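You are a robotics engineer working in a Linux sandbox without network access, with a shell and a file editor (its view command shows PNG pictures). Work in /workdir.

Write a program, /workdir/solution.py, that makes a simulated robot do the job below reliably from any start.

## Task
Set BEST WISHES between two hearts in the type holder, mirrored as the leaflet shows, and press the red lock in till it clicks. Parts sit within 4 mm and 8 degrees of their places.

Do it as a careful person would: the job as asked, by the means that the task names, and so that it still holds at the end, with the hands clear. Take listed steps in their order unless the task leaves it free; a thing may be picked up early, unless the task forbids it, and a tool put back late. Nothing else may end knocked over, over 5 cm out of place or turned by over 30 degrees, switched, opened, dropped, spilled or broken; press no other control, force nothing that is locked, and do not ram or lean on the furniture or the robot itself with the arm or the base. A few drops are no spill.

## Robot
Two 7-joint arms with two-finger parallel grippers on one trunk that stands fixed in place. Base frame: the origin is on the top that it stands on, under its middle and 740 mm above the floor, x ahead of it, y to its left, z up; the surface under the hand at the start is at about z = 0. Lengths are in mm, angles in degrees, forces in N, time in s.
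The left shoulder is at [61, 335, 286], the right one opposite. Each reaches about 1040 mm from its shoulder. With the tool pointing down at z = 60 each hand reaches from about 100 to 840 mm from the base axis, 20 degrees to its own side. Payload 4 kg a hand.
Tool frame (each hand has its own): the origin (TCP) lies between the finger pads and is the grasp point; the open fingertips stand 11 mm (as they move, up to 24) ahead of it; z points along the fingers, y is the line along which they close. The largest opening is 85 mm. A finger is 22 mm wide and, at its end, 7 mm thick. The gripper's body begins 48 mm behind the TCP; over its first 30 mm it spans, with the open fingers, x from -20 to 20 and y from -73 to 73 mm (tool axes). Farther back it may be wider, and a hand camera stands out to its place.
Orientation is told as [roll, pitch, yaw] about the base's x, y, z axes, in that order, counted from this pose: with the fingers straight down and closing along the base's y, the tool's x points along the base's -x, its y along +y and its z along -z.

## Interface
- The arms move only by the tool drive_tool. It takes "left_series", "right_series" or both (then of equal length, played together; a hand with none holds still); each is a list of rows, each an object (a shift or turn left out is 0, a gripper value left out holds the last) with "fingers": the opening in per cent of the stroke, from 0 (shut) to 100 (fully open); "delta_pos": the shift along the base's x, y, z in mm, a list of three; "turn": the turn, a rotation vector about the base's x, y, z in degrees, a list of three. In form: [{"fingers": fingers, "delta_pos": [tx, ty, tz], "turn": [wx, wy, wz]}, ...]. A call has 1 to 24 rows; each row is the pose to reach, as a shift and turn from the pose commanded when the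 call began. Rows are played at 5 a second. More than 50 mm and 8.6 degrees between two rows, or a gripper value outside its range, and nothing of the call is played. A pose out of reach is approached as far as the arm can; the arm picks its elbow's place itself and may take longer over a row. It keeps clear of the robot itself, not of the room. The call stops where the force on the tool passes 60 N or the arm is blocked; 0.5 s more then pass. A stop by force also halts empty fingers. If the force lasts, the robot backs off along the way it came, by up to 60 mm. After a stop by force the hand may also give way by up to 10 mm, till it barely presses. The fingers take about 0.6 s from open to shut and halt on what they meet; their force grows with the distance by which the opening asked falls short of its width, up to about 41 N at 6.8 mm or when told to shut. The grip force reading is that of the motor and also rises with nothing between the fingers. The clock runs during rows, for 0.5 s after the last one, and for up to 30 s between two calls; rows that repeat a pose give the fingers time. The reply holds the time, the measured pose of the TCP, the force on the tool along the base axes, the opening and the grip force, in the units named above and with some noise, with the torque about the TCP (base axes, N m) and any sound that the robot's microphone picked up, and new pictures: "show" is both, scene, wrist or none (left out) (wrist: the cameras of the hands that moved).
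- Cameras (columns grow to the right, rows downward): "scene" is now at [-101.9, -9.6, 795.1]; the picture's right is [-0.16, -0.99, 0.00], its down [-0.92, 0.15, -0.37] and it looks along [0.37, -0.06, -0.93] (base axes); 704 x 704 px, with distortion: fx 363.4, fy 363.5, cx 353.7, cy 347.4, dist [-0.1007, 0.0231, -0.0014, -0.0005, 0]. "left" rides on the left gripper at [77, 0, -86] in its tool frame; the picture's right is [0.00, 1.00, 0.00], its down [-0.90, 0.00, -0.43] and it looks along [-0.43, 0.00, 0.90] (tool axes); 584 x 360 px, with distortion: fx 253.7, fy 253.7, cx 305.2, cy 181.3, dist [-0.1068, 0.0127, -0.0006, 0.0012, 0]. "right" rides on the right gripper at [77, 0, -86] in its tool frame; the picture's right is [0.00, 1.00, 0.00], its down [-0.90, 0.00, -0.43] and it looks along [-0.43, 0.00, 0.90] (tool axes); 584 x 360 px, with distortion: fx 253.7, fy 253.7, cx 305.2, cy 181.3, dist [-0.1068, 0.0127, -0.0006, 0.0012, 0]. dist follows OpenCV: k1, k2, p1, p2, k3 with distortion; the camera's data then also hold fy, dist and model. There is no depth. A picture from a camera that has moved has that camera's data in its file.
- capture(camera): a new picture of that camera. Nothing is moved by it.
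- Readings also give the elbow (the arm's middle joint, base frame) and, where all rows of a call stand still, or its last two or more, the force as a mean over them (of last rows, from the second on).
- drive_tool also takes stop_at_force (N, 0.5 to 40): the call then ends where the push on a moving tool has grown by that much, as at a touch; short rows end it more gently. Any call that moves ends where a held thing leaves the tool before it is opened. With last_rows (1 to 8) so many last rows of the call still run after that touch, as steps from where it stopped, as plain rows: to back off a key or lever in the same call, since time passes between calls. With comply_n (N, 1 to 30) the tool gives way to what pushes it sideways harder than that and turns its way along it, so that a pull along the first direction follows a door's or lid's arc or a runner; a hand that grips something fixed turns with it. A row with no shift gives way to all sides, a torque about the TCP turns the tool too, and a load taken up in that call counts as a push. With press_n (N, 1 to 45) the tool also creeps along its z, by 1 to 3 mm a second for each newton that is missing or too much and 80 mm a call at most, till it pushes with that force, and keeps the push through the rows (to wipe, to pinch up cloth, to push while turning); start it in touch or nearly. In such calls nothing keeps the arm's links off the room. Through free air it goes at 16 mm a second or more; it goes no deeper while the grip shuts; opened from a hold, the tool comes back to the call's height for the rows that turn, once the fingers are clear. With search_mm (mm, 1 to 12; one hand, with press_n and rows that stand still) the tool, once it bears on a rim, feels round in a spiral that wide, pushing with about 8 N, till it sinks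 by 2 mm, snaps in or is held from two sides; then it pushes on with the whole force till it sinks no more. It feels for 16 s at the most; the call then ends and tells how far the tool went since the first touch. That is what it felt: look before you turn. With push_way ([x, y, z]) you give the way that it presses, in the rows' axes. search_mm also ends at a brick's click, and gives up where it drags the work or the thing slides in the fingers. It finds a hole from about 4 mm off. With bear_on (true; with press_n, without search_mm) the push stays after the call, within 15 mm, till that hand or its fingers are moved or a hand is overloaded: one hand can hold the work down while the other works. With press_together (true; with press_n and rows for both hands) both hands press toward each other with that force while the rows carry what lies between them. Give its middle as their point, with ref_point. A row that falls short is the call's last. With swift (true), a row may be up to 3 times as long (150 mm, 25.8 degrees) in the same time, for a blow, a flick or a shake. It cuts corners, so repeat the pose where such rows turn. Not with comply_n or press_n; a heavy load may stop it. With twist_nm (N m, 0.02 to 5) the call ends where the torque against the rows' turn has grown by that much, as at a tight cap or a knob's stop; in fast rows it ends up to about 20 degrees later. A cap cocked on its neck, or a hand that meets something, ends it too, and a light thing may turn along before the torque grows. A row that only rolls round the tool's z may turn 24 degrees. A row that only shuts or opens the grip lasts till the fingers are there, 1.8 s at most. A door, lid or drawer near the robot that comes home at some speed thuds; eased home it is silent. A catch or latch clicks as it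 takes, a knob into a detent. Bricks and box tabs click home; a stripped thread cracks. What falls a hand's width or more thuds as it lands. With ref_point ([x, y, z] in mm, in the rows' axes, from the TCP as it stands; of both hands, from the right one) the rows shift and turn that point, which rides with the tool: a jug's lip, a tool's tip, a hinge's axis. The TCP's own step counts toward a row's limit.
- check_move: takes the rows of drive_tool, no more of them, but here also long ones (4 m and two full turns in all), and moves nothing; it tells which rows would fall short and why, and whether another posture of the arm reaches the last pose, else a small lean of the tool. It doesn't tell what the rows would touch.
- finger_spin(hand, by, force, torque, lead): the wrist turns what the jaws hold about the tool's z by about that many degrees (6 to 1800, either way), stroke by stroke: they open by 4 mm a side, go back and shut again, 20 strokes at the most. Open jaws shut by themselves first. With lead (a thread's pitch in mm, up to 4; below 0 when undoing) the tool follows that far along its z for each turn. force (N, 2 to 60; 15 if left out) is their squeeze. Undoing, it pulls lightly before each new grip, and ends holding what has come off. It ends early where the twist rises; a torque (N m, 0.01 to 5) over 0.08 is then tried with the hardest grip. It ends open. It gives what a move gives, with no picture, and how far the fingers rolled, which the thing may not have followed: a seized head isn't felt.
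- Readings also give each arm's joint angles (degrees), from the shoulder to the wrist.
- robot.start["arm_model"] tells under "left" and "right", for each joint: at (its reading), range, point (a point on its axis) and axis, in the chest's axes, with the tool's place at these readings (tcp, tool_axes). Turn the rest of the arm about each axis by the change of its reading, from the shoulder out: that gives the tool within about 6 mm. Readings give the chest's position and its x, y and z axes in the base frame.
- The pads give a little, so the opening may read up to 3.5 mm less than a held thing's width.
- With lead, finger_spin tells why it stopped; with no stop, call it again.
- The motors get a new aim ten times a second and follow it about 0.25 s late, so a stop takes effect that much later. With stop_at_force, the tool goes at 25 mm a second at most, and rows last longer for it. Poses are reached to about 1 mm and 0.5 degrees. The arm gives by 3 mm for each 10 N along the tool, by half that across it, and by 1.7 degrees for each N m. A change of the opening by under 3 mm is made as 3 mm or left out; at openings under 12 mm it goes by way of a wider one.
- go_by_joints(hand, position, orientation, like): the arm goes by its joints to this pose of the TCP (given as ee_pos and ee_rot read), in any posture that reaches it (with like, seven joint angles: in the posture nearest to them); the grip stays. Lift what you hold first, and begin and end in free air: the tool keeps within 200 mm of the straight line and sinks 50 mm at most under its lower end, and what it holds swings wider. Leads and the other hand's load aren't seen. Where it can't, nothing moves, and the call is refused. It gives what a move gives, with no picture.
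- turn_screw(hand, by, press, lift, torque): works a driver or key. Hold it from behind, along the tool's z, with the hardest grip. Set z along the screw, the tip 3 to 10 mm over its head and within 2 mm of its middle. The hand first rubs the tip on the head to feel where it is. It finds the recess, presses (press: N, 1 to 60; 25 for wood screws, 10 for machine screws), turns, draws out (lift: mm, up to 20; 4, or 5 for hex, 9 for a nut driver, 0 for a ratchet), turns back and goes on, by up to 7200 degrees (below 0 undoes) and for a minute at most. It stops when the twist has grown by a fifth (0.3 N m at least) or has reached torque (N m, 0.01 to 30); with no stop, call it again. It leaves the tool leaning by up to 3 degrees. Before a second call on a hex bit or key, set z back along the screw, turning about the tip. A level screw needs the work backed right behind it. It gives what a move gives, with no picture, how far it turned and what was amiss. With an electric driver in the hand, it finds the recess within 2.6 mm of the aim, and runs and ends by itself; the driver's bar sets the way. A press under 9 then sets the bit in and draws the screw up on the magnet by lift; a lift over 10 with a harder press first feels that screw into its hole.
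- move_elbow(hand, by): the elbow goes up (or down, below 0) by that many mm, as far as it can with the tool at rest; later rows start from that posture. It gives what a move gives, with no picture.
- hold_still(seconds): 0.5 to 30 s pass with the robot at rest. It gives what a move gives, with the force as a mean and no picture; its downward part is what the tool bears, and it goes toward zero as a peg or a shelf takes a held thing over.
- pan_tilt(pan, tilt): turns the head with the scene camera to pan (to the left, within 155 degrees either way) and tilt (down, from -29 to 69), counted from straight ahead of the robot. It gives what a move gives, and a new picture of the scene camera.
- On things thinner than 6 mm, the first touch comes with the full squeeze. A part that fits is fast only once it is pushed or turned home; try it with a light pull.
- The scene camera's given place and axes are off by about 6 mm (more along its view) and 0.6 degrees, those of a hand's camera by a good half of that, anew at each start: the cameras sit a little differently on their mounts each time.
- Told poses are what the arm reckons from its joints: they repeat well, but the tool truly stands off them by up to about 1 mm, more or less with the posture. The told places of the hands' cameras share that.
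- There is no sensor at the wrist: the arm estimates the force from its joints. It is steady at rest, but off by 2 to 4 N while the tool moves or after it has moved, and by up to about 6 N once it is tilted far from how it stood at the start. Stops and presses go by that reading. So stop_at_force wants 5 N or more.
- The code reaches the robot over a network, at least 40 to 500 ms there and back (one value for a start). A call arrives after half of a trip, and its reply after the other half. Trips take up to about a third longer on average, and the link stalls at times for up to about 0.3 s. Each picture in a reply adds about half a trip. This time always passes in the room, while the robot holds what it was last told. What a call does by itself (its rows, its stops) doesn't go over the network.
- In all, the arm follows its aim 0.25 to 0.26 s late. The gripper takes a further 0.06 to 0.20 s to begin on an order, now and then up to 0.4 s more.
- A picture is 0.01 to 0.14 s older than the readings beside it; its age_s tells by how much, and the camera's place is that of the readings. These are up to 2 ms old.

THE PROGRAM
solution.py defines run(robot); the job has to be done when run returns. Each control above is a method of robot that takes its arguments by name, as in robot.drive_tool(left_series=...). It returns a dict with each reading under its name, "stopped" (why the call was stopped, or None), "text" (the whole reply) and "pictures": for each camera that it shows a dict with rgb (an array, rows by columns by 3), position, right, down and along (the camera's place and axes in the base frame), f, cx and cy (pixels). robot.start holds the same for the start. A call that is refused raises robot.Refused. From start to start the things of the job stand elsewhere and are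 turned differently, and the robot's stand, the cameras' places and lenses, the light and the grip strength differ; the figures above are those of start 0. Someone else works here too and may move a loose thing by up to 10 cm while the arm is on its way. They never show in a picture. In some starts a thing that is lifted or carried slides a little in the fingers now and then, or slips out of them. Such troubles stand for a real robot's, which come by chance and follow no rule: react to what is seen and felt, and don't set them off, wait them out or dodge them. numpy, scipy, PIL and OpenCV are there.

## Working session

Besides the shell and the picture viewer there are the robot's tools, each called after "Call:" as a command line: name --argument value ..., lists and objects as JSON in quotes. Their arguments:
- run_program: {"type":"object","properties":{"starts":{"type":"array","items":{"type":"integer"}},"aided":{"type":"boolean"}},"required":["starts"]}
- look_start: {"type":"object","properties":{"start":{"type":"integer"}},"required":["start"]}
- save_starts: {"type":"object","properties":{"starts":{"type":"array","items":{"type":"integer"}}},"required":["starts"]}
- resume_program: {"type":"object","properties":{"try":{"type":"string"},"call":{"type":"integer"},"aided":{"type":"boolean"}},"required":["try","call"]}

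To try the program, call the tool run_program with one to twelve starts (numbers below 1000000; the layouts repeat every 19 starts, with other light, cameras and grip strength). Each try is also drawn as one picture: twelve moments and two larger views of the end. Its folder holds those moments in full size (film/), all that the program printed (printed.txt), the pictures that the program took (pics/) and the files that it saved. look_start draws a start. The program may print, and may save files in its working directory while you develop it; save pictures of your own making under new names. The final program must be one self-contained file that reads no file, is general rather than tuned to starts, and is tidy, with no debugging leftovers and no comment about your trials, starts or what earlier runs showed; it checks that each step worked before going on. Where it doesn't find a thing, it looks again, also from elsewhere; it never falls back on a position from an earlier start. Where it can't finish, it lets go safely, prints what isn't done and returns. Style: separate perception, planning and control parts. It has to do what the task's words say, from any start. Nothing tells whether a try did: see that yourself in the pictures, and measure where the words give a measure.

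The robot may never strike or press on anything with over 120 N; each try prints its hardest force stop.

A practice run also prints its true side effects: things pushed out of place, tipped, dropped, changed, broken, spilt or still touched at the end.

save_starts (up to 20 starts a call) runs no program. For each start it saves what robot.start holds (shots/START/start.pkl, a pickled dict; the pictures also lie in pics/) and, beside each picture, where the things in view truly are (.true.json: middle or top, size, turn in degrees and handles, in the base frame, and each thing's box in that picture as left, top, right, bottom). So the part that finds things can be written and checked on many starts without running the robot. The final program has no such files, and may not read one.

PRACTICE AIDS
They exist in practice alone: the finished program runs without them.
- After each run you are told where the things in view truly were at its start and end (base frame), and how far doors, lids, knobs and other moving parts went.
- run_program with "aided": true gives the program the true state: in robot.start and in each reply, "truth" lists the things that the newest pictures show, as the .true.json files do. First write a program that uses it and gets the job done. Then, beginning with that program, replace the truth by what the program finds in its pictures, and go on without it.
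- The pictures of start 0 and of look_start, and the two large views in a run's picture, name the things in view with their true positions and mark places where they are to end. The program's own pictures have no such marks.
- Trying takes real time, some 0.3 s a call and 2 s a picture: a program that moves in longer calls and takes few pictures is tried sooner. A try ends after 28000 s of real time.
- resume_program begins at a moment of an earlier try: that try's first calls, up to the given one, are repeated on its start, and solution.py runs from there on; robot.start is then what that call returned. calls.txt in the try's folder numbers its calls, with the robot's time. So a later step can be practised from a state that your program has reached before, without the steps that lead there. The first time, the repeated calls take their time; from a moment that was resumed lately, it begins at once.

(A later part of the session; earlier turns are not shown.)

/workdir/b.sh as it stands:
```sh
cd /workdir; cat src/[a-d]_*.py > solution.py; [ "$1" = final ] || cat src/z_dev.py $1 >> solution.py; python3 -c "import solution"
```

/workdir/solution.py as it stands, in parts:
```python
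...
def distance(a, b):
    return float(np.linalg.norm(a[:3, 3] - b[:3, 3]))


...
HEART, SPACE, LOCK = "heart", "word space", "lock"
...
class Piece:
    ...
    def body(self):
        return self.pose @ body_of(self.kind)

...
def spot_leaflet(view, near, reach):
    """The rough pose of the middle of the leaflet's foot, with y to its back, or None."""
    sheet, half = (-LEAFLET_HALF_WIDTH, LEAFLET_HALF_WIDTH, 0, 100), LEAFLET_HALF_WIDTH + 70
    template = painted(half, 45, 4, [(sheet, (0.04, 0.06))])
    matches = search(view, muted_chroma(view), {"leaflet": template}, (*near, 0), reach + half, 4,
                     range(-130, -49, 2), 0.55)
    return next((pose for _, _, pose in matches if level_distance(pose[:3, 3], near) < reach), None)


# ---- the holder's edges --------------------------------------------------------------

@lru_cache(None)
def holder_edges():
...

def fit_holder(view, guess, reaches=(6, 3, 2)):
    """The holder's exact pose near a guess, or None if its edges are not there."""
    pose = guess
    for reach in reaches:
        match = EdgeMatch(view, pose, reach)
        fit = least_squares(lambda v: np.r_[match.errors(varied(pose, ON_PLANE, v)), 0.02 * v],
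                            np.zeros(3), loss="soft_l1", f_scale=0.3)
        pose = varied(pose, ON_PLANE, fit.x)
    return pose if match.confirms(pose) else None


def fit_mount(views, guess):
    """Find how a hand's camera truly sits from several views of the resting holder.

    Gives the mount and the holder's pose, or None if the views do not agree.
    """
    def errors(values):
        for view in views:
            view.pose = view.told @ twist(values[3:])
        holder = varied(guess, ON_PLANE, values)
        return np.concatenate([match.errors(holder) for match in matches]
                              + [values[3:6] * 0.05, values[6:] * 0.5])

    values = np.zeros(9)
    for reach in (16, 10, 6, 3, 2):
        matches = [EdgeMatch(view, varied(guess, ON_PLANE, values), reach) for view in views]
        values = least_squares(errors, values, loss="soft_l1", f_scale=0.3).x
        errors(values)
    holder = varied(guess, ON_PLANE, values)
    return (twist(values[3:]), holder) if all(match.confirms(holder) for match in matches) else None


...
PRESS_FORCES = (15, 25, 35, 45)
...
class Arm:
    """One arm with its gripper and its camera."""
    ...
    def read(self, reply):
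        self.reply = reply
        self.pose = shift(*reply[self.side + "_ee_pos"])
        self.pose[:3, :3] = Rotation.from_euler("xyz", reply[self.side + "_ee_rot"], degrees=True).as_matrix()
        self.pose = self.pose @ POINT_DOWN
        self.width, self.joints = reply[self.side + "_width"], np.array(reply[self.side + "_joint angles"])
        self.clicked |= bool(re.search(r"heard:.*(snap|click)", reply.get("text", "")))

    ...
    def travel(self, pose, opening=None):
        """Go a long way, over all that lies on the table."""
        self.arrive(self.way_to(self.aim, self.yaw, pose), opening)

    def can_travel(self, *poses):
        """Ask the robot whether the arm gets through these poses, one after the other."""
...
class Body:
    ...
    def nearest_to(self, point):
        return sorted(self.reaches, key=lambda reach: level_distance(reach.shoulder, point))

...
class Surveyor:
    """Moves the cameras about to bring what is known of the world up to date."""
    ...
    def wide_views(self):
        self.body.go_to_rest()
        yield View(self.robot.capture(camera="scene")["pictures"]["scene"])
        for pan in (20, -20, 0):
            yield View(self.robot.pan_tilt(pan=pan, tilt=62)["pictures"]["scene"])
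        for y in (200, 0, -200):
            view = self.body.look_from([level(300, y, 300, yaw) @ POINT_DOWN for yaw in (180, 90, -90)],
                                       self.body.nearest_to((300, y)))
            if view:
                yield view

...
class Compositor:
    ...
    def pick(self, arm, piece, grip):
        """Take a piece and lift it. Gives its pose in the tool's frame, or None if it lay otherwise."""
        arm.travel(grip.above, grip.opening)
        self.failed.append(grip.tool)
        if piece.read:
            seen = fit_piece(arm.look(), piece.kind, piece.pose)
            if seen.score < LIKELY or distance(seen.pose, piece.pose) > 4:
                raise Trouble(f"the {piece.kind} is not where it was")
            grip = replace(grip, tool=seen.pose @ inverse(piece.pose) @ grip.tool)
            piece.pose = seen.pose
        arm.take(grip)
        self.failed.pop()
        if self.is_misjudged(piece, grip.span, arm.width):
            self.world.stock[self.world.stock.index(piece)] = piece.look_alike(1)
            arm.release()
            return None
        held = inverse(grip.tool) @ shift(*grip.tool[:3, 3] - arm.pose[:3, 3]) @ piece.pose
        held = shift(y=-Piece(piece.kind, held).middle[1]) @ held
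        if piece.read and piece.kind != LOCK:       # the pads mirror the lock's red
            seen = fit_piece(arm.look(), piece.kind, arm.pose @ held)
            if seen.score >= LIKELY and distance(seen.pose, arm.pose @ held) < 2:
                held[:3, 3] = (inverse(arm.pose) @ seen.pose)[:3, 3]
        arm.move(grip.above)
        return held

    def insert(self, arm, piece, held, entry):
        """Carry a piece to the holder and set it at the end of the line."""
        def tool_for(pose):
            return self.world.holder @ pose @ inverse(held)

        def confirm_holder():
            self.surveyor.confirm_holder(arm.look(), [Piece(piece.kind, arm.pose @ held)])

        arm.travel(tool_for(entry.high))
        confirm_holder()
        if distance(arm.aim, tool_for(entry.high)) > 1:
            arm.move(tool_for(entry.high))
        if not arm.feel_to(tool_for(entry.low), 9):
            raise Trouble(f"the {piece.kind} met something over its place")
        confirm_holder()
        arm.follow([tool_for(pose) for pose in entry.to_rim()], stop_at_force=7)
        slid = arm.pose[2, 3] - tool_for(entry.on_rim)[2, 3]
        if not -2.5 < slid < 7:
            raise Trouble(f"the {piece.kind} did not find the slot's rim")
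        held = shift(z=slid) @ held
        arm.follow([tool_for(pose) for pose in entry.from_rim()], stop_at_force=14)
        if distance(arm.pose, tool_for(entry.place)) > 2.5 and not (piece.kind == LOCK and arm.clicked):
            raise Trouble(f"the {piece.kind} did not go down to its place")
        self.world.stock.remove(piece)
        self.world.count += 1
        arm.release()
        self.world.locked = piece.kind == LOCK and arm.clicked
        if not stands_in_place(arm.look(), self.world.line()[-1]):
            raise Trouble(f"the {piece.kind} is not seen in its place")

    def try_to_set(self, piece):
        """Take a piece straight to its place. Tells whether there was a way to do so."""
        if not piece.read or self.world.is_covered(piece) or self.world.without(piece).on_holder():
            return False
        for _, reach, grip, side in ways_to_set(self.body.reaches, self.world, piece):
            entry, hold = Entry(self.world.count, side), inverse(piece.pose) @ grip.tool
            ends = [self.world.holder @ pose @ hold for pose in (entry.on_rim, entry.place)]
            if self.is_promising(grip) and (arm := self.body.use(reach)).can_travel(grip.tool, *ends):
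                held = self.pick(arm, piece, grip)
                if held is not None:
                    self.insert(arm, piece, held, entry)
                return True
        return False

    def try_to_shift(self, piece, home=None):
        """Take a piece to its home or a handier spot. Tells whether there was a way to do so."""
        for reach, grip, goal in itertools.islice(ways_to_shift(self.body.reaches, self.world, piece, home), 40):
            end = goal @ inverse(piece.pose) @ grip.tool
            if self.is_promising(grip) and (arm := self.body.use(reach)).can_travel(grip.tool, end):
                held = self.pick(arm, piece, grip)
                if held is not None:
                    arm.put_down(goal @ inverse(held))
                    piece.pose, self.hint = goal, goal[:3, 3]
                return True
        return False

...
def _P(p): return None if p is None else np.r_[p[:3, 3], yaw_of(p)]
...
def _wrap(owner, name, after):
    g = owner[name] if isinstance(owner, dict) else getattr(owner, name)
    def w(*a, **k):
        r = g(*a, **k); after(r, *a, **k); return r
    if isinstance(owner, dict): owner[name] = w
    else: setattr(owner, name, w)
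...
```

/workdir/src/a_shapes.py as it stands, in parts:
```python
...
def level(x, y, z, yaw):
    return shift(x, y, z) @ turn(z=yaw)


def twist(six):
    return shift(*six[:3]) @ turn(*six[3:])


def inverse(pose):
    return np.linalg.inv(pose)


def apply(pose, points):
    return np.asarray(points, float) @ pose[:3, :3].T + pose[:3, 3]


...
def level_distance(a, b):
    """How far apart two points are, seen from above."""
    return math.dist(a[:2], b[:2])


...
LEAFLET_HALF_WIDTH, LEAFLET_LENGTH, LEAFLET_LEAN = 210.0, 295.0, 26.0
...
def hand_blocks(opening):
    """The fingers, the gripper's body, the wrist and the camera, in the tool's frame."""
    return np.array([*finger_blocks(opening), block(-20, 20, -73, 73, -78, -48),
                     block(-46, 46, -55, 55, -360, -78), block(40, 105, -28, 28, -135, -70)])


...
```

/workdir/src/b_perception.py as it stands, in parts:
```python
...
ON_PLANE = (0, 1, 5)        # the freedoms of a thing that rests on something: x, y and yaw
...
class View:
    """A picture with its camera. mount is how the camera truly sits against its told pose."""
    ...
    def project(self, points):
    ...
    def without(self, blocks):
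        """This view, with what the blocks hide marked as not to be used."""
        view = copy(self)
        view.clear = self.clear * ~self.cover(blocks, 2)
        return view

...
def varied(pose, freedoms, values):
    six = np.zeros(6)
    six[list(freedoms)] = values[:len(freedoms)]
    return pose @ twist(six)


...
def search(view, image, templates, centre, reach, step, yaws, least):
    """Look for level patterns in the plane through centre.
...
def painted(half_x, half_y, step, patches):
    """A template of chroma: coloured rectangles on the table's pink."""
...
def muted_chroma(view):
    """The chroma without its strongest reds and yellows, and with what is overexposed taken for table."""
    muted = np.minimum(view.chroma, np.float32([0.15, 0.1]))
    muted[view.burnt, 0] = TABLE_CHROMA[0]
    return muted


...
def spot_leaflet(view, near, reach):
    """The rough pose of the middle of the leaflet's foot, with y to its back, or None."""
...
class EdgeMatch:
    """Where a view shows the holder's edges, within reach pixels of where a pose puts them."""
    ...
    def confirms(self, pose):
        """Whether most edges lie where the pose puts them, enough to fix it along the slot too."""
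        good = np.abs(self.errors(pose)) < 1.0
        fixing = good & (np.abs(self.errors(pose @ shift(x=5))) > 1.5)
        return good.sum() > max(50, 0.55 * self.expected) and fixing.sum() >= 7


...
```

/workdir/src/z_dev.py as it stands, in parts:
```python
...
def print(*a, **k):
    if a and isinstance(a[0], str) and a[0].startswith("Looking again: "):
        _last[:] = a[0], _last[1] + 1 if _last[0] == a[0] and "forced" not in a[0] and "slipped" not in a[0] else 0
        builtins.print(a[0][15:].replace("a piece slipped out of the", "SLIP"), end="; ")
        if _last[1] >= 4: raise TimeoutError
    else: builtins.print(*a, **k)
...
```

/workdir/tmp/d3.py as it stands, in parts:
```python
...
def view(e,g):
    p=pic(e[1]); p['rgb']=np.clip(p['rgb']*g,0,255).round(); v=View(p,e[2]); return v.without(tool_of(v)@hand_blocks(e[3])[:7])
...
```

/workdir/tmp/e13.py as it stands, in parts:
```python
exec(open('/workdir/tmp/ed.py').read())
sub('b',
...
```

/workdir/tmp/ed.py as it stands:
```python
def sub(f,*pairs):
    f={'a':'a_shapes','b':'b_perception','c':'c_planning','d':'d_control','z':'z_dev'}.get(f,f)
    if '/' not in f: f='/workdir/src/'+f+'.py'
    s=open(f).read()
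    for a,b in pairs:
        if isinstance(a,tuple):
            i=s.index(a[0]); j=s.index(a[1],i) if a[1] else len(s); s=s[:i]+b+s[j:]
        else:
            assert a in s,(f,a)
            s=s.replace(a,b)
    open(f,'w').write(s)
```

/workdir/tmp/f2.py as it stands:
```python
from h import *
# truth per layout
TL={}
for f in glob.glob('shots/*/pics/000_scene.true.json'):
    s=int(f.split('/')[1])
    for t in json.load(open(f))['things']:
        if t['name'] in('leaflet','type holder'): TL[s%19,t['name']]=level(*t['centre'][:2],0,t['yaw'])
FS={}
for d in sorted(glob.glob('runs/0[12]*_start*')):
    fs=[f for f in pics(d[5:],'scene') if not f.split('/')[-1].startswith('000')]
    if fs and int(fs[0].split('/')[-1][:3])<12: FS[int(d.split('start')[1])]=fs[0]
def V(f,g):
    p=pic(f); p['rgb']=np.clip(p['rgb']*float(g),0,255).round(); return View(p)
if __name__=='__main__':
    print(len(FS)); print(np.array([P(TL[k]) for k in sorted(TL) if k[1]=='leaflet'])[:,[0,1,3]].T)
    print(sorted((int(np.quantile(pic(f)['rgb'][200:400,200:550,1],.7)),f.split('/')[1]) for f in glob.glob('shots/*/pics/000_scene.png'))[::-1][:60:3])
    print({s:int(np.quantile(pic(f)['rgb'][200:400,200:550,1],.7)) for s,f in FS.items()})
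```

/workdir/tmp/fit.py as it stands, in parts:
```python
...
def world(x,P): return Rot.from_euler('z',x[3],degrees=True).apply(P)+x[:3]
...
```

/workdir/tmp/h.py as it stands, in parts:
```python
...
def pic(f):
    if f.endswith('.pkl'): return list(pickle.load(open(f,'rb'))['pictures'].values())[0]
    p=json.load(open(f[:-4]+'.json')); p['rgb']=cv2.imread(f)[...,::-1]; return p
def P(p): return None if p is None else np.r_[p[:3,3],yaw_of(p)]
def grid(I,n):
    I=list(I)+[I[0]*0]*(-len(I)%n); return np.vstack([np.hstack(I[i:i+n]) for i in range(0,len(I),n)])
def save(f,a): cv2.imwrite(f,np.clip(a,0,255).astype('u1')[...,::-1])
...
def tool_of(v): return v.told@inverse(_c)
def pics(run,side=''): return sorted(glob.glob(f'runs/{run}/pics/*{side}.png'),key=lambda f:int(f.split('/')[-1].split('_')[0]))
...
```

```bash
cd /workdir && cat > tmp/f4.py <<'EOF'
from f2 import *
I=[]
for s,f in FS.items():
    if (s%19,'leaflet') not in TL: continue
    q=np.quantile(pic(f)['rgb'][200:400,200:550,1],.7); v=V(f,max(230/q,1))
    L=spot_leaflet(v,(600,0),350); e=P(inverse(TL[s%19,'leaflet'])@L)
    if abs(e[0])>40 or abs(e[1]+90)>30:
        print(s,e); m=v.chroma
        a=v.rgb.copy(); cv2.polylines(a,[v.project(apply(L,[(-210,0,0),(210,0,0)])).astype('i4')],False,(0,0,255),2)
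        I+=[a[40:340,100:600],np.dstack([m[...,0]*900+100,m[...,1]*1500+100,m[...,0]*0+100])[40:340,100:600]]
save('tmp/a.png',cv2.resize(grid(I[:12],4),None,fx=.7,fy=.7,interpolation=cv2.INTER_AREA))
EOF
python3 tmp/f4.py
```

```text
0 [  -0.18 -138.09    0.      2.  ]
16 [  6.02  88.03   0.   -10.  ]
12 [ 16.67 -52.8    0.     6.  ]
11 [ 46.61 106.24   0.    -3.  ]
4 [-436.  133.    0.   -0.]
1 [ 24.83 146.99   0.    -3.  ]
21 [  23.19 -133.99    0.      2.  ]
25 [ 26.47 299.79   0.     2.  ]
27 [241.5 137.7   0.    4. ]
1013 [256.  98.   0.  -0.]
1037 [ 46.29 116.33   0.    -1.  ]
```

View /workdir/tmp/a.png

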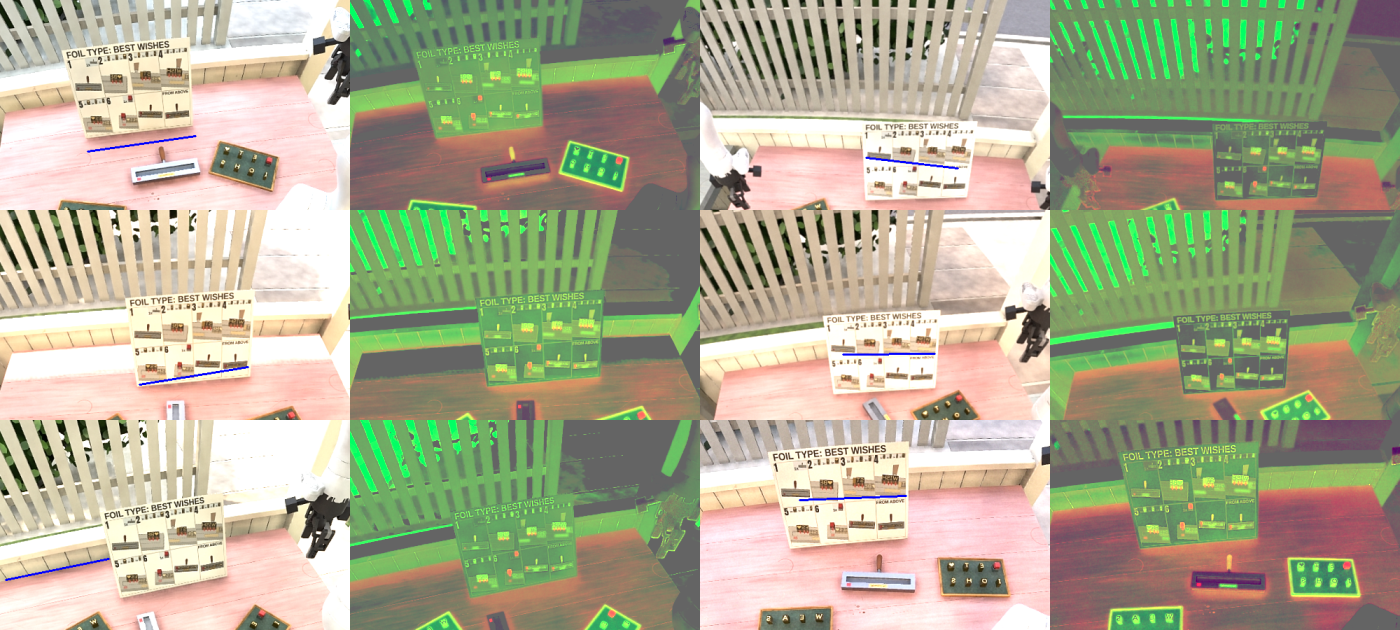

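```bash
cd /workdir && cat > tmp/f5.py <<'EOF'
from f2 import *
def best(view,im,near=(600,0),reach=350):
    sheet, half = (-LEAFLET_HALF_WIDTH, LEAFLET_HALF_WIDTH, 0, 100), LEAFLET_HALF_WIDTH + 70
    template = painted(half, 45, 4, [(sheet, (0.04, 0.06))])
    matches = search(view, im, {"leaflet": template}, (*near, 0), reach + half, 4, range(-120, -59, 2), 0.3)
    return next(((s,pose) for s, _, pose in matches if level_distance(pose[:3, 3], near) < reach), (0,np.eye(4)))
for tgt in map(float,sys.argv[1:]):
    o={'raw':[],'mut':[],'both':[],'hue':[]}
    for s,f in FS.items():
        if (s%19,'leaflet') not in TL: continue
        q=np.quantile(pic(f)['rgb'][200:400,200:550,1],.7); v=V(f,1 if tgt==0 else max(tgt/q,1))
        c=cv2.GaussianBlur(v.chroma,(0,0),1); hue=(c/(np.linalg.norm(c,axis=2,keepdims=True)+0.02)).astype('f4')*np.float32(.1)
        r={'raw':best(v,v.chroma),'mut':best(v,muted_chroma(v)),'hue':best(v,hue)}; r['both']=max(r['raw'],r['mut'],key=lambda m:m[0])
        for k,(sc,L) in r.items():
            e=P(inverse(TL[s%19,'leaflet'])@L); o[k].append((s,round(sc,2),round(e[0]),round(e[1]+90)))
    for k,a in o.items():
        bad=[x for x in a if abs(x[2])>45 or abs(x[3])>30]
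        print(tgt,k,'min good',min(x[1] for x in a if x not in bad),len(bad),'/',len(a),bad[:5],flush=True)
EOF
(python3 tmp/f5.py 0 200 > tmp/o1.txt 2>&1 & python3 tmp/f5.py 230 255; wait; cat tmp/o1.txt)
```

```text
230.0 raw min good 0.47 6 / 27 [(18, 0.64, 79, -10), (2, 0.6, 62, -7), (6, 0.52, 202, -33), (28, 0.53, 62, 5), (1020, 0.38, -145, -193)]
230.0 mut min good 0.63 11 / 27 [(0, 0.71, 0, -48), (16, 0.71, 6, 178), (12, 0.63, 17, 37), (11, 0.58, 47, 196), (4, 0.78, -436, 223)]
230.0 both min good 0.61 4 / 27 [(18, 0.64, 79, -10), (21, 0.74, 23, -44), (27, 0.67, 241, 228), (1013, 0.67, 256, 188)]
230.0 hue min good 0.62 4 / 27 [(18, 0.78, 47, -10), (6, 0.57, -62, 283), (1020, 0.59, 180, -188), (1027, 0.64, 79, 14)]
255.0 raw min good 0.43 15 / 27 [(16, 0.52, 54, -19), (12, 0.46, 60, 13), (18, 0.51, 83, -10), (2, 0.46, 66, -6), (8, 0.41, 70, 10)]
255.0 mut min good 0.48 14 / 27 [(0, 0.7, -7, -31), (16, 0.7, 6, 178), (12, 0.58, -11, 225), (18, 0.65, 39, 368), (8, 0.63, 248, 222)]
255.0 both min good 0.62 16 / 27 [(0, 0.7, -7, -31), (16, 0.7, 6, 178), (12, 0.58, -11, 225), (18, 0.65, 39, 368), (8, 0.63, 248, 222)]
255.0 hue min good 0.57 16 / 27 [(12, 0.66, 117, 12), (18, 0.66, 111, -10), (2, 0.53, -261, -186), (8, 0.49, 281, 319), (11, 0.69, -429, 184)]
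0.0 raw min good 0.78 1 / 27 [(1027, 0.55, 79, 14)]
0.0 mut min good 0.78 0 / 27 []
0.0 both min good 0.78 0 / 27 []
0.0 hue min good 0.78 1 / 27 [(1027, 0.64, 79, 14)]
200.0 raw min good 0.66 2 / 27 [(1020, 0.64, 46, 7), (1027, 0.55, 79, 14)]
200.0 mut min good 0.63 3 / 27 [(3, 0.6, 60, 250), (27, 0.57, 244, 226), (1037, 0.73, -447, 180)]
200.0 both min good 0.78 0 / 27 []
200.0 hue min good 0.66 1 / 27 [(1027, 0.64, 79, 14)]
```

```bash
cd /workdir && cat > tmp/e14.py <<'EOF'
exec(open('/workdir/tmp/ed.py').read())
sub('b',
(('    matches = search(view, muted_chroma(view), {"leaflet"',"\n\n# ---- the holder's edges"),'''    matches = [match for image in (view.chroma, muted_chroma(view))
               for match in search(view, image, {"leaflet": template}, (*near, 0), reach + half, 4,
                                   range(-130, -49, 2), 0.75)
               if level_distance(match[2][:3, 3], near) < reach]
    return max(matches, key=lambda match: match[0])[2] if matches else None
'''))
sub('d',('for yaw in (180, 90, -90)],\n                                       self.body.nearest_to((300, y)))','for yaw in (0, 30, -30, 90, -90)],\n                                       self.body.nearest_to((300, y)))'),
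('''        if distance(arm.pose, tool_for(entry.place)) > 2.5 and not (piece.kind == LOCK and arm.clicked):
''','''        off = arm.pose[:3, 3] - tool_for(entry.place)[:3, 3]
        if (math.hypot(*off[:2]) > 2.5 or abs(off[2]) > 3.5) and not (piece.kind == LOCK and arm.clicked):
'''))
EOF
python3 tmp/e14.py; cat > tmp/x_lock.py <<'EOF'

# ---- dev: practise setting the lock anew, and finding things without the scene camera
_prs = Arm.press; _once = []
def _press(arm, top):
    global PRESS_FORCES
    keep = PRESS_FORCES
    if not _once: _once.append(1); PRESS_FORCES = ()
    _prs(arm, top); PRESS_FORCES = keep
Arm.press = _press
_wrap(Compositor, "press_lock", lambda r, j: print("(pressed", j.world.locked, ")", end=" "))
_wv = Surveyor.wide_views
Surveyor.wide_views = lambda s: itertools.islice(_wv(s), 4, None)
_wrap(Surveyor, "find_furniture", lambda r, s: print("(furn", _P(s.world.leaflet), len(s.world.cases), ")", end=" "))
EOF
sh b.sh tmp/x_lock.py; grep -n "def spot_leaflet" -A10 solution.py
```

```text
429:def spot_leaflet(view, near, reach):
430-    """The rough pose of the middle of the leaflet's foot, with y to its back, or None."""
431-    sheet, half = (-LEAFLET_HALF_WIDTH, LEAFLET_HALF_WIDTH, 0, 100), LEAFLET_HALF_WIDTH + 70
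432-    template = painted(half, 45, 4, [(sheet, (0.04, 0.06))])
433-    matches = [match for image in (view.chroma, muted_chroma(view))
434-               for match in search(view, image, {"leaflet": template}, (*near, 0), reach + half, 4,
435-                                   range(-130, -49, 2), 0.75)
436-               if level_distance(match[2][:3, 3], near) < reach]
437-    return max(matches, key=lambda match: match[0])[2] if matches else None
438-
439-
```

Call:
run_program --starts '[1027,1018,1038,1021,1002]'

```text
start 1027: the program ran to its end; ended at 728 s after 345 calls; force stops 0; side effects: none; picture: runs/024_start1027/film.png
truly, at the start (base frame, mm): type holder middle [412.0, -74.0, 11.0], turned -99.0 degrees; heart type middle [403.0, -318.0, 18.0], turned -94.0 degrees; letter b type middle [210.0, 236.0, 18.0], turned -98.0 degrees; letter e type middle [391.0, -421.0, 18.0], turned -97.0 degrees; letter s type middle [207.0, 184.0, 18.0], turned -89.0 degrees; letter t type middle [397.0, -369.0, 18.0], turned -99.0 degrees; word space middle [214.0, 288.0, 16.0], turned -91.0 degrees; letter w type middle [263.0, 128.0, 18.0], turned -98.0 degrees; letter i type middle [325.0, -466.0, 18.0], turned -97.0 degrees; letter s type middle [274.0, 284.0, 18.0], turned -89.0 degrees; letter h type middle [337.0, -362.0, 18.0], turned -99.0 degrees; letter e type middle [267.0, 180.0, 18.0], turned -91.0 degrees; letter s type middle [343.0, -311.0, 18.0], turned -101.0 degrees; heart type middle [203.0, 133.0, 18.0], turned -94.0 degrees; spring lock middle [384.0, -473.0, 22.0], turned -97.0 degrees; leaflet middle [645.0, 14.0, 133.0], turned -91.0 degrees
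truly, at the end (base frame, mm): type holder middle [412.0, -75.0, 11.0], turned -99.0 degrees; heart type middle [386.0, 3.0, 24.0], turned -99.0 degrees; letter b type middle [362.0, -147.0, 24.0], turned -99.0 degrees; letter e type middle [381.0, -25.0, 24.0], turned -99.0 degrees; letter s type middle [377.0, -54.0, 24.0], turned -99.0 degrees; letter t type middle [368.0, -108.0, 24.0], turned -99.0 degrees; word space middle [370.0, -95.0, 22.0], turned -99.0 degrees; letter w type middle [373.0, -79.0, 24.0], turned -99.0 degrees; letter i type middle [375.0, -65.0, 24.0], turned -99.0 degrees; letter s type middle [366.0, -122.0, 24.0], turned -99.0 degrees; letter h type middle [379.0, -39.0, 24.0], turned -99.0 degrees; letter e type middle [364.0, -134.0, 24.0], turned -99.0 degrees; letter s type middle [383.0, -13.0, 24.0], turned -99.0 degrees; heart type middle [360.0, -163.0, 24.0], turned -99.0 degrees; spring lock middle [389.0, 25.0, 28.0], turned -99.0 degrees; letter o type middle [331.0, -414.0, 18.0], turned -99.0 degrees
(furn [556. -12.   0. -90.] 2 ) (pressed False ) (pressed True ) The line is set and the lock has clicked.
t 728

start 1018: the program ran to its end; ended at 933 s after 511 calls; force stops 0; side effects: none; picture: runs/024_start1018/film.png
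truly, at the start (base frame, mm): type holder middle [335.0, -62.0, 11.0], turned 22.0 degrees; heart type middle [363.0, -256.0, 18.0], turned -69.0 degrees; letter b type middle [190.0, 217.0, 18.0], turned -99.0 degrees; letter e type middle [395.0, -355.0, 18.0], turned -72.0 degrees; letter s type middle [186.0, 166.0, 18.0], turned -90.0 degrees; letter t type middle [379.0, -306.0, 18.0], turned -74.0 degrees; word space middle [195.0, 269.0, 16.0], turned -92.0 degrees; letter w type middle [240.0, 108.0, 18.0], turned -99.0 degrees; letter i type middle [353.0, -423.0, 18.0], turned -72.0 degrees; letter s type middle [255.0, 263.0, 18.0], turned -90.0 degrees; letter h type middle [322.0, -324.0, 18.0], turned -74.0 degrees; letter e type middle [245.0, 160.0, 18.0], turned -92.0 degrees; letter s type middle [306.0, -274.0, 18.0], turned -76.0 degrees; heart type middle [181.0, 114.0, 18.0], turned -95.0 degrees; spring lock middle [411.0, -405.0, 22.0], turned -72.0 degrees; leaflet middle [605.0, -133.0, 133.0], turned -95.0 degrees
truly, at the end (base frame, mm): type holder middle [335.0, -61.0, 11.0], turned 22.0 degrees; heart type middle [282.0, -123.0, 24.0], turned 21.0 degrees; letter b type middle [423.0, -67.0, 24.0], turned 22.0 degrees; letter e type middle [309.0, -113.0, 24.0], turned 21.0 degrees; letter s type middle [297.0, -118.0, 24.0], turned 21.0 degrees; letter t type middle [386.0, -82.0, 24.0], turned 22.0 degrees; word space middle [374.0, -87.0, 22.0], turned 22.0 degrees; letter w type middle [359.0, -93.0, 24.0], turned 21.0 degrees; letter i type middle [345.0, -98.0, 24.0], turned 21.0 degrees; letter s type middle [335.0, -102.0, 24.0], turned 21.0 degrees; letter h type middle [322.0, -108.0, 24.0], turned 21.0 degrees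; letter e type middle [411.0, -72.0, 24.0], turned 22.0 degrees; letter s type middle [399.0, -77.0, 24.0], turned 22.0 degrees; heart type middle [438.0, -61.0, 24.0], turned 22.0 degrees; spring lock middle [261.0, -132.0, 28.0], turned 21.0 degrees; letter o type middle [338.0, -374.0, 18.0], turned -74.0 degrees
(furn [ 514.14 -138.35    0.    -94.  ] 2 ) (put 0) (put 0) (put 0) (pressed False ) (pressed True ) The line is set and the lock has clicked.
t 933

start 1038: the program ran to its end; ended at 1279 s after 645 calls; force stops 0; side effects: none; picture: runs/024_start1038/film.png
truly, at the start (base frame, mm): type holder middle [348.0, -63.0, 11.0], turned 178.0 degrees; heart type middle [334.0, -259.0, 18.0], turned -73.0 degrees; letter b type middle [277.0, 229.0, 18.0], turned -60.0 degrees; letter e type middle [360.0, -360.0, 18.0], turned -76.0 degrees; letter s type middle [306.0, 186.0, 18.0], turned -51.0 degrees; letter t type middle [347.0, -310.0, 18.0], turned -78.0 degrees; word space middle [249.0, 272.0, 16.0], turned -53.0 degrees; letter w type middle [385.0, 176.0, 18.0], turned -60.0 degrees; letter i type middle [315.0, -425.0, 18.0], turned -76.0 degrees; letter s type middle [298.0, 306.0, 18.0], turned -51.0 degrees; letter h type middle [289.0, -325.0, 18.0], turned -78.0 degrees; letter e type middle [356.0, 219.0, 18.0], turned -53.0 degrees; letter s type middle [276.0, -274.0, 18.0], turned -80.0 degrees; heart type middle [335.0, 143.0, 18.0], turned -56.0 degrees; spring lock middle [373.0, -410.0, 22.0], turned -76.0 degrees; leaflet middle [657.0, -102.0, 133.0], turned -88.0 degrees
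truly, at the end (base frame, mm): type holder middle [348.0, -64.0, 11.0], turned 178.0 degrees; heart type middle [422.0, -28.0, 24.0], turned 178.0 degrees; letter b type middle [271.0, -23.0, 24.0], turned 178.0 degrees; letter e type middle [394.0, -27.0, 24.0], turned 178.0 degrees; letter s type middle [365.0, -26.0, 24.0], turned 178.0 degrees; letter t type middle [310.0, -24.0, 24.0], turned 178.0 degrees; word space middle [323.0, -25.0, 22.0], turned 178.0 degrees; letter w type middle [339.0, -25.0, 24.0], turned 178.0 degrees; letter i type middle [354.0, -26.0, 24.0], turned 178.0 degrees; letter s type middle [296.0, -23.0, 24.0], turned 178.0 degrees; letter h type middle [380.0, -27.0, 24.0], turned 178.0 degrees; letter e type middle [284.0, -23.0, 24.0], turned 178.0 degrees; letter s type middle [406.0, -28.0, 24.0], turned 178.0 degrees; heart type middle [254.0, -22.0, 24.0], turned 178.0 degrees; spring lock middle [444.0, -29.0, 28.0], turned 178.0 degrees; letter o type middle [302.0, -375.0, 18.0], turned -78.0 degrees
(furn [ 572.49 -129.04    0.    -88.  ] 2 ) [0 t=48] the left camera's views of the holder do not agree; (furn [ 572.49 -129.04    0.    -88.  ] 2 ) [0 t=96] the left camera's views of the holder do not agree; (furn [ 572.49 -129.04    0.    -88.  ] 2 ) [0 t=146] the left camera's views of the holder do not agree; (furn [ 572.49 -129.04    0.    -88.  ] 2 ) [0 t=194] the left camera's views of the holder do not agree; (furn [ 572.49 -129.04    0.    -88.  ] 2 ) [9 t=647] SLIP left hand; (put 63) (pressed False ) [13 t=1029] SLIP right hand; (put 45) (pressed True ) The line is set and the lock has clicked.
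t 1279

start 1021: the program ran to its end; ended at 846 s after 416 calls; force stops 0; side effects: none; picture: runs/024_start1021/film.png
truly, at the start (base frame, mm): type holder middle [336.0, -85.0, 11.0], turned 154.0 degrees; heart type middle [243.0, -293.0, 18.0], turned -50.0 degrees; letter b type middle [299.0, 261.0, 18.0], turned -100.0 degrees; letter e type middle [305.0, -376.0, 18.0], turned -53.0 degrees; letter s type middle [293.0, 209.0, 18.0], turned -91.0 degrees; letter t type middle [274.0, -335.0, 18.0], turned -55.0 degrees; word space middle [305.0, 312.0, 16.0], turned -93.0 degrees; letter w type middle [348.0, 151.0, 18.0], turned -100.0 degrees; letter i type middle [288.0, -454.0, 18.0], turned -53.0 degrees; letter s type middle [364.0, 306.0, 18.0], turned -91.0 degrees; letter h type middle [226.0, -370.0, 18.0], turned -55.0 degrees; letter e type middle [353.0, 203.0, 18.0], turned -93.0 degrees; letter s type middle [195.0, -329.0, 18.0], turned -57.0 degrees; heart type middle [288.0, 157.0, 18.0], turned -96.0 degrees; spring lock middle [336.0, -418.0, 22.0], turned -53.0 degrees; letter a type middle [359.0, 254.0, 18.0], turned -91.0 degrees
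truly, at the end (base frame, mm): type holder middle [336.0, -85.0, 11.0], turned 154.0 degrees; heart type middle [418.0, -83.0, 24.0], turned 154.0 degrees; letter b type middle [282.0, -16.0, 24.0], turned 154.0 degrees; letter e type middle [392.0, -70.0, 24.0], turned 154.0 degrees; letter s type middle [367.0, -58.0, 24.0], turned 154.0 degrees; letter t type middle [318.0, -33.0, 24.0], turned 154.0 degrees; word space middle [329.0, -40.0, 22.0], turned 154.0 degrees; letter w type middle [343.0, -47.0, 24.0], turned 154.0 degrees; letter i type middle [357.0, -53.0, 24.0], turned 154.0 degrees; letter s type middle [305.0, -28.0, 24.0], turned 154.0 degrees; letter h type middle [380.0, -65.0, 24.0], turned 154.0 degrees; letter e type middle [294.0, -22.0, 24.0], turned 154.0 degrees; letter s type middle [404.0, -76.0, 24.0], turned 154.0 degrees; heart type middle [267.0, -9.0, 24.0], turned 154.0 degrees; spring lock middle [438.0, -93.0, 28.0], turned 154.0 degrees; letter o type middle [257.0, -412.0, 18.0], turned -55.0 degrees
(furn None 2 ) (put 15) (pressed False ) (pressed True ) The line is set and the lock has clicked.
t 846

start 1002: the program ran to its end; ended at 996 s after 486 calls; force stops 0; side effects: none; picture: runs/024_start1002/film.png
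truly, at the start (base frame, mm): type holder middle [336.0, -85.0, 11.0], turned 154.0 degrees; heart type middle [243.0, -293.0, 18.0], turned -50.0 degrees; letter b type middle [299.0, 261.0, 18.0], turned -100.0 degrees; letter e type middle [305.0, -376.0, 18.0], turned -53.0 degrees; letter s type middle [293.0, 209.0, 18.0], turned -91.0 degrees; letter t type middle [274.0, -335.0, 18.0], turned -55.0 degrees; word space middle [305.0, 312.0, 16.0], turned -93.0 degrees; letter w type middle [348.0, 151.0, 18.0], turned -100.0 degrees; letter i type middle [288.0, -454.0, 18.0], turned -53.0 degrees; letter s type middle [364.0, 306.0, 18.0], turned -91.0 degrees; letter h type middle [226.0, -370.0, 18.0], turned -55.0 degrees; letter e type middle [353.0, 203.0, 18.0], turned -93.0 degrees; letter s type middle [195.0, -329.0, 18.0], turned -57.0 degrees; heart type middle [288.0, 157.0, 18.0], turned -96.0 degrees; spring lock middle [336.0, -418.0, 22.0], turned -53.0 degrees; letter a type middle [359.0, 254.0, 18.0], turned -91.0 degrees
truly, at the end (base frame, mm): type holder middle [336.0, -86.0, 11.0], turned 154.0 degrees; heart type middle [418.0, -84.0, 24.0], turned 154.0 degrees; letter b type middle [282.0, -16.0, 24.0], turned 154.0 degrees; letter e type middle [392.0, -71.0, 24.0], turned 154.0 degrees; letter s type middle [367.0, -58.0, 24.0], turned 154.0 degrees; letter t type middle [317.0, -34.0, 24.0], turned 154.0 degrees; word space middle [329.0, -40.0, 22.0], turned 154.0 degrees; letter w type middle [343.0, -47.0, 24.0], turned 154.0 degrees; letter i type middle [357.0, -53.0, 24.0], turned 154.0 degrees; letter s type middle [305.0, -28.0, 24.0], turned 154.0 degrees; letter h type middle [380.0, -65.0, 24.0], turned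 154.0 degrees; letter e type middle [294.0, -22.0, 24.0], turned 154.0 degrees; letter s type middle [404.0, -76.0, 24.0], turned 154.0 degrees; heart type middle [267.0, -9.0, 24.0], turned 154.0 degrees; spring lock middle [438.0, -93.0, 28.0], turned 154.0 degrees; letter o type middle [257.0, -412.0, 18.0], turned -55.0 degrees
(furn None 2 ) (put 15) [9 t=575] the left hand did not get where it was sent; [9 t=653] the left hand did not get where it was sent; (pressed False ) (pressed True ) The line is set and the lock has clicked.
t 996
```

```bash
cd /workdir && grep -vE '^\s*[0-9.]+ [lr] ' runs/024_start1038/log.txt | tr -s ' ' | cut -c1-200 | head -48 | grep -v JOINTS | paste -sd'|' | sed 's/look left look_from<calibrate<take_stock/L/g'; echo ----; for n in $(grep -n 'did not get where' runs/024_start1002/log.txt | cut -d: -f1); do sed -n "$((n-4)),$((n+2))p" runs/024_start1002/log.txt | tr -s ' ' | cut -c1-420; echo; done
```

```text
 look left look_from<wide_views<find_furniture 2| spot [350.93 -30.09 0. 177. ]| look left look_from<wide_views<find_furniture 3| L 4| L 5| L 6| L 7| spot [351.19 -25.1 0. 177. ]| mount None|TROUBLE 0 the left camera's views of the holder do not agree|STEP done w 0| look left look_from<wide_views<find_furniture 9| spot [350.93 -30.09 0. 177. ]| look left look_from<wide_views<find_furniture 10| L 11| L 12| L 13| L 14| spot [351.19 -25.1 0. 177. ]| mount None|TROUBLE 0 the left camera's views of the holder do not agree|STEP done w 0| look left look_from<wide_views<find_furniture 16| spot [350.93 -30.09 0. 177. ]| look left look_from<wide_views<find_furniture 17| L 18| L 19| L 20| L 21| spot [351.19 -25.1 0. 177. ]| mount None|TROUBLE 0 the left camera's views of the holder do not agree|STEP done w 0| look left look_from<wide_views<find_furniture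 23| spot [350.93 -30.09 0. 177. ]| look left look_from<wide_views<find_furniture 24| L 25| L 26| L 27| L 28| spot [351.19 -25.1 0. 177. ]| mount None|TROUBLE 0 the left camera's views of the holder do not agree
----
STEP done w 9
 563.1 r go_to_rest<use<try_to_set 19 [ 350.4 -489.9 340.4 -109.8] err [0.4 0.1 0.4] F [-0.7 0.9 0.5] w 70.0 j [-94 24 -91 96 24 85 71] 
 JOINTS right None [-33.5, 3.3, -4.6, 97.1, 0.2, 79.9, 99.0]
 575.2 l arrive<travel<pick 29 [ 158.9 -231.6 82.1 1.6] err [2.71 8.86 3.1 ] F [-0.5 0.5 0.4] w 36.0 j [ 61 54 -38 76 34 61 75] ['left hand out of reach, approached as far as the arm can: row 2 (row 2: the arm would meet the other arm; short by 7.0 mm and 1.0 degrees)']
TROUBLE 9 the left hand did not get where it was sent
STEP done set_next 9
 576.3 l go_to_rest<use<look_from 17 [ 158.4 -231.5 87.4 1.6] err [ -0.5 0.1 -252.6] F [-0.3 0.1 -0.4] w 70.4 j [ 61 53 -38 76 34 62 75] ['left hand out of reach, approached as far as the arm can: row 2 (row 2: the arm would meet the other arm; short by 6.0 mm and 0.0 degrees)']

STEP done w 9
 644.1 r go_to_rest<use<try_to_set 19 [ 349.9 -489.7 339.6 -110.2] err [-0.1 0.3 -0.4] F [-0.1 -0.5 -1.5] w 70.0 j [-59 4 -32 97 2 79 96] 
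 JOINTS right None [-35.5, 3.3, -7.1, 97.0, 0.8, 79.9, 98.0]
 653.3 l arrive<travel<pick 29 [ 158.7 -231.8 81.6 1.3] err [2.41 8.61 2.6 ] F [0. 0.4 0.3] w 36.4 j [ 62 53 -35 76 32 61 77] ['left hand out of reach, approached as far as the arm can: row 2 (row 2: the arm would meet the other arm; short by 7.0 mm and 1.0 degrees)']
TROUBLE 9 the left hand did not get where it was sent
STEP done set_next 9
 654.5 l go_to_rest<use<look_from 17 [ 159.1 -231.1 88. 1.3] err [ 0.4 0.7 -252. ] F [ 0. 0.2 -0.5] w 70.4 j [ 62 53 -36 76 32 62 77] ['left hand out of reach, approached as far as the arm can: row 2 (row 2: the arm would meet the other arm; short by 5.0 mm and 0.0 degrees)']
```

```bash
cd /workdir && cat > tmp/g1.py <<'EOF'
from h import *
fs=pics('024_start1038','left'); fs=[f for f in fs if not f.split('/')[-1].startswith('000')]
views=[View(pic(f)) for f in fs[2:6]]; views=[v.without(tool_of(v)@hand_blocks(70)[:7]) for v in views]
guess=level(351.19,-25.1,0,177)
def errors(values):
    for view in views: view.pose = view.told @ twist(values[3:])
    holder = varied(guess, ON_PLANE, values)
    return np.concatenate([match.errors(holder) for match in matches] + [values[3:6] * 0.05, values[6:] * 0.5])
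values = np.zeros(9)
for reach in (16, 10, 6, 3, 2):
    matches = [EdgeMatch(view, varied(guess, ON_PLANE, values), reach) for view in views]
    values = least_squares(errors, values, loss="soft_l1", f_scale=0.3).x
    errors(values); H=varied(guess, ON_PLANE, values)
    print(reach,values,[(int((abs(m.errors(H))<1).sum()),m.expected,bool(m.confirms(H))) for m in matches])
I=[]
for v,m in zip(views,matches):
    a=v.rgb.copy()
    for p,e in zip(m.pixels,m.errors(H)): cv2.circle(a,tuple(np.round(p).astype(int)),0 if abs(e)<1 else 1,(0,200,0) if abs(e)<1 else (0,0,255),-1)
    I.append(a)
save('tmp/a.png',grid(I,2))
EOF
python3 tmp/g1.py; grep mount runs/024_start1038/log.txt | tail -2
```

```text
16 [ 1.81  0.73  0.53 -1.12 -1.68  6.61 -0.27  0.39 -0.02] [(275, 423, False), (602, 604, True), (422, 453, True), (584, 604, True)]
10 [ 1.81  0.74  0.52 -1.08 -1.78  6.6  -0.31  0.38 -0.  ] [(272, 417, False), (604, 604, True), (419, 443, True), (590, 604, True)]
6 [ 1.81  0.74  0.52 -1.08 -1.77  6.6  -0.31  0.38 -0.  ] [(272, 418, False), (604, 604, True), (419, 443, True), (591, 604, True)]
3 [ 1.81  0.74  0.53 -1.1  -1.79  6.6  -0.31  0.38 -0.01] [(273, 417, False), (604, 604, True), (419, 443, True), (591, 604, True)]
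2 [ 1.91  0.73  0.51 -1.05 -1.5   6.67 -0.22  0.37  0.01] [(273, 418, False), (604, 604, True), (422, 443, True), (590, 604, True)]
   mount (array([-1.29, -1.79,  6.37]), array([-0.28,  0.45, -0.1 ]), array([349.31, -25.71,   0.  , 177.63]))
   mount (array([ 0.25,  2.02, -5.97]), array([-0. ,  0.1, -0.4]), array([350.8 , -24.52,   0.  , 177.53]))
```

View /workdir/tmp/a.png

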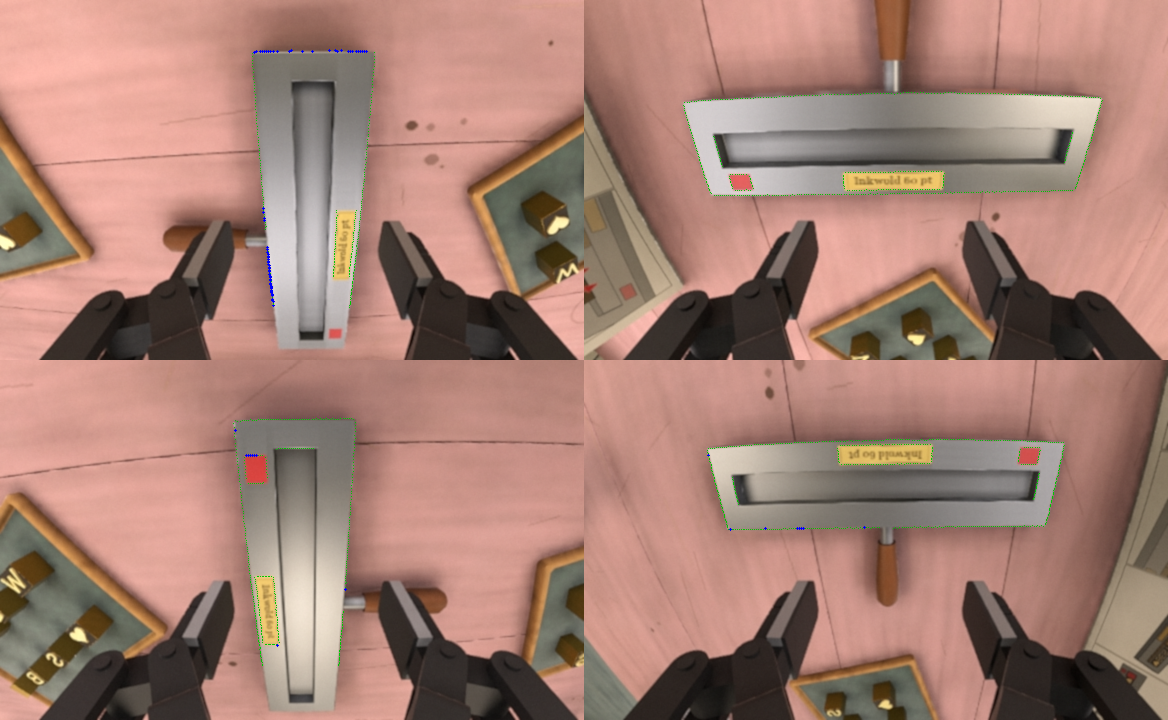

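```bash
cd /workdir && cat > tmp/e15.py <<'EOF'
exec(open('/workdir/tmp/ed.py').read())
sub('b',
('''    return (twist(values[3:]), holder) if all(match.confirms(holder) for match in matches) else None
''','''    own_fits = [fit_holder(view, holder) for view in views]
    agree = all(pose is not None and distance(pose, holder) < 2.5 for pose in own_fits)
    return (twist(values[3:]), holder) if agree else None
'''),
('def fit_holder(view, guess, reaches=(6, 3, 2)):','def fit_holder(view, guess):'),
('    for reach in reaches:\n        match =','    for reach in (6, 3, 2):\n        match ='))
sub('d',
('''        arm.travel(grip.above, grip.opening)
        self.failed.append(grip.tool)
''','''        self.failed.append(grip.tool)       # till the fingers have the piece
        arm.travel(grip.above, grip.opening)
'''),
('.can_travel(grip.tool, *ends)','.can_travel(grip.above, grip.tool, *ends)'),
('.can_travel(grip.tool, end)','.can_travel(grip.above, grip.tool, end)'))
EOF
python3 tmp/e15.py; sh b.sh final; cat > tmp/g2.py <<'EOF'
from h import *
# every logged calibration again, with the new test
for d in sorted(glob.glob('runs/02[034]_*')):
    r=d[5:]; fs=[f for f in pics(r) if not f.split('/')[-1].startswith('000')]; grp=[]; out=[]
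    off=lambda n:n
    hand=[f for f in fs if 'scene' not in f]; k=0
    for l in open(d+'/log.txt'):
        m=re.match(r'\s*look (left|right) (\S+) (\d+)',l)
        if m:
            if 'calibrate' in m[2]: grp.append(hand[k])
            else: grp=[]
            k+=1
        m=re.match(r'\s*spot \[([^]]*)\]',l)
        if m: G=level(*map(float,m[1].split()))
        if l.strip().startswith('mount'):
            V=[View(pic(f)) for f in grp]; V=[v.without(tool_of(v)@hand_blocks(70)[:7]) for v in V]; grp=[]
            f=fit_mount(V,G); out.append(('None' not in l,f and round(max(distance(fit_holder(v,f[1]),f[1]) for v in V),1)))
    print(r[9:],out,end='; ')
EOF
python3 tmp/g2.py; python3 - <<'EOF'
import ast,re
s=open('/workdir/solution.py').read(); t=ast.parse(s)
names=set()
for n in ast.walk(t):
    if isinstance(n,(ast.FunctionDef,ast.ClassDef)): names.add(n.name)
    if isinstance(n,ast.Name) and isinstance(n.ctx,ast.Store): names.add(n.id)
    if isinstance(n,ast.Attribute) and isinstance(n.ctx,ast.Store): names.add(n.attr)
    if isinstance(n,ast.alias): names.add(n.asname or n.name)
print('\nonce:',[n for n in names if len(re.findall(r'\b'+n+r'\b',s))<2])
print('long:',[i+1 for i,l in enumerate(s.split('\n')) if len(l)>120], re.findall(r'open\(|truth|pickle|trial',s))
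EOF
```

```text
19 [(True, 0.2), (True, 0.1)]; 20 [(True, 0.2), (True, 0.2)]; 21 [(False, None), (True, 0.4), (True, 0.4)]; 22 [(True, 0.5), (True, 0.2)]; 23 [(True, 0.2), (True, 0.3)]; 24 [(True, 0.2), (True, 0.1)]; 25 [(True, 0.1), (True, 0.1)]; 26 [(True, 0.1), (True, 0.1)]; 27 [(True, 0.1), (True, 0.3)]; 28 [(True, 0.2), (True, 0.1)]; 1013 [(True, 0.2), (True, 0.2)]; 1020 [(True, 0.1), (True, 0.1)]; 1026 [(True, 0.3), (True, 0.2)]; 1027 [(True, 0.1), (True, 0.1)]; 1031 [(True, 0.1), (True, 0.2)]; 1037 [(True, 0.4), (True, 0.1)]; 19 [(True, 0.2), (True, 0.1)]; 25 [(True, 0.0), (True, 0.1)]; 1002 [(True, 0.2), (True, 0.2)]; 1018 [(True, 0.2), (True, 0.2)]; 1021 [(True, 0.3), (True, 0.1)]; 1027 [(True, 0.2), (True, 0.1)]; 1038 [(False, 1.1), (False, 1.2), (False, 1.0), (False, 0.8), (True, 0.5), (True, 0.2)]; 
once: []
long: [] []
```

```bash
cd /workdir && mkdir -p old/src5 && cp src/*.py old/src5/ && cp solution.py old/final_v1.py && md5sum solution.py && tail -8 solution.py
```

```text
c8032a19b3edba77fca3434cfde8889e  solution.py


def run(robot):
    compositor = Compositor(robot)
    try:
        compositor.work()
    finally:
        compositor.finish()
```

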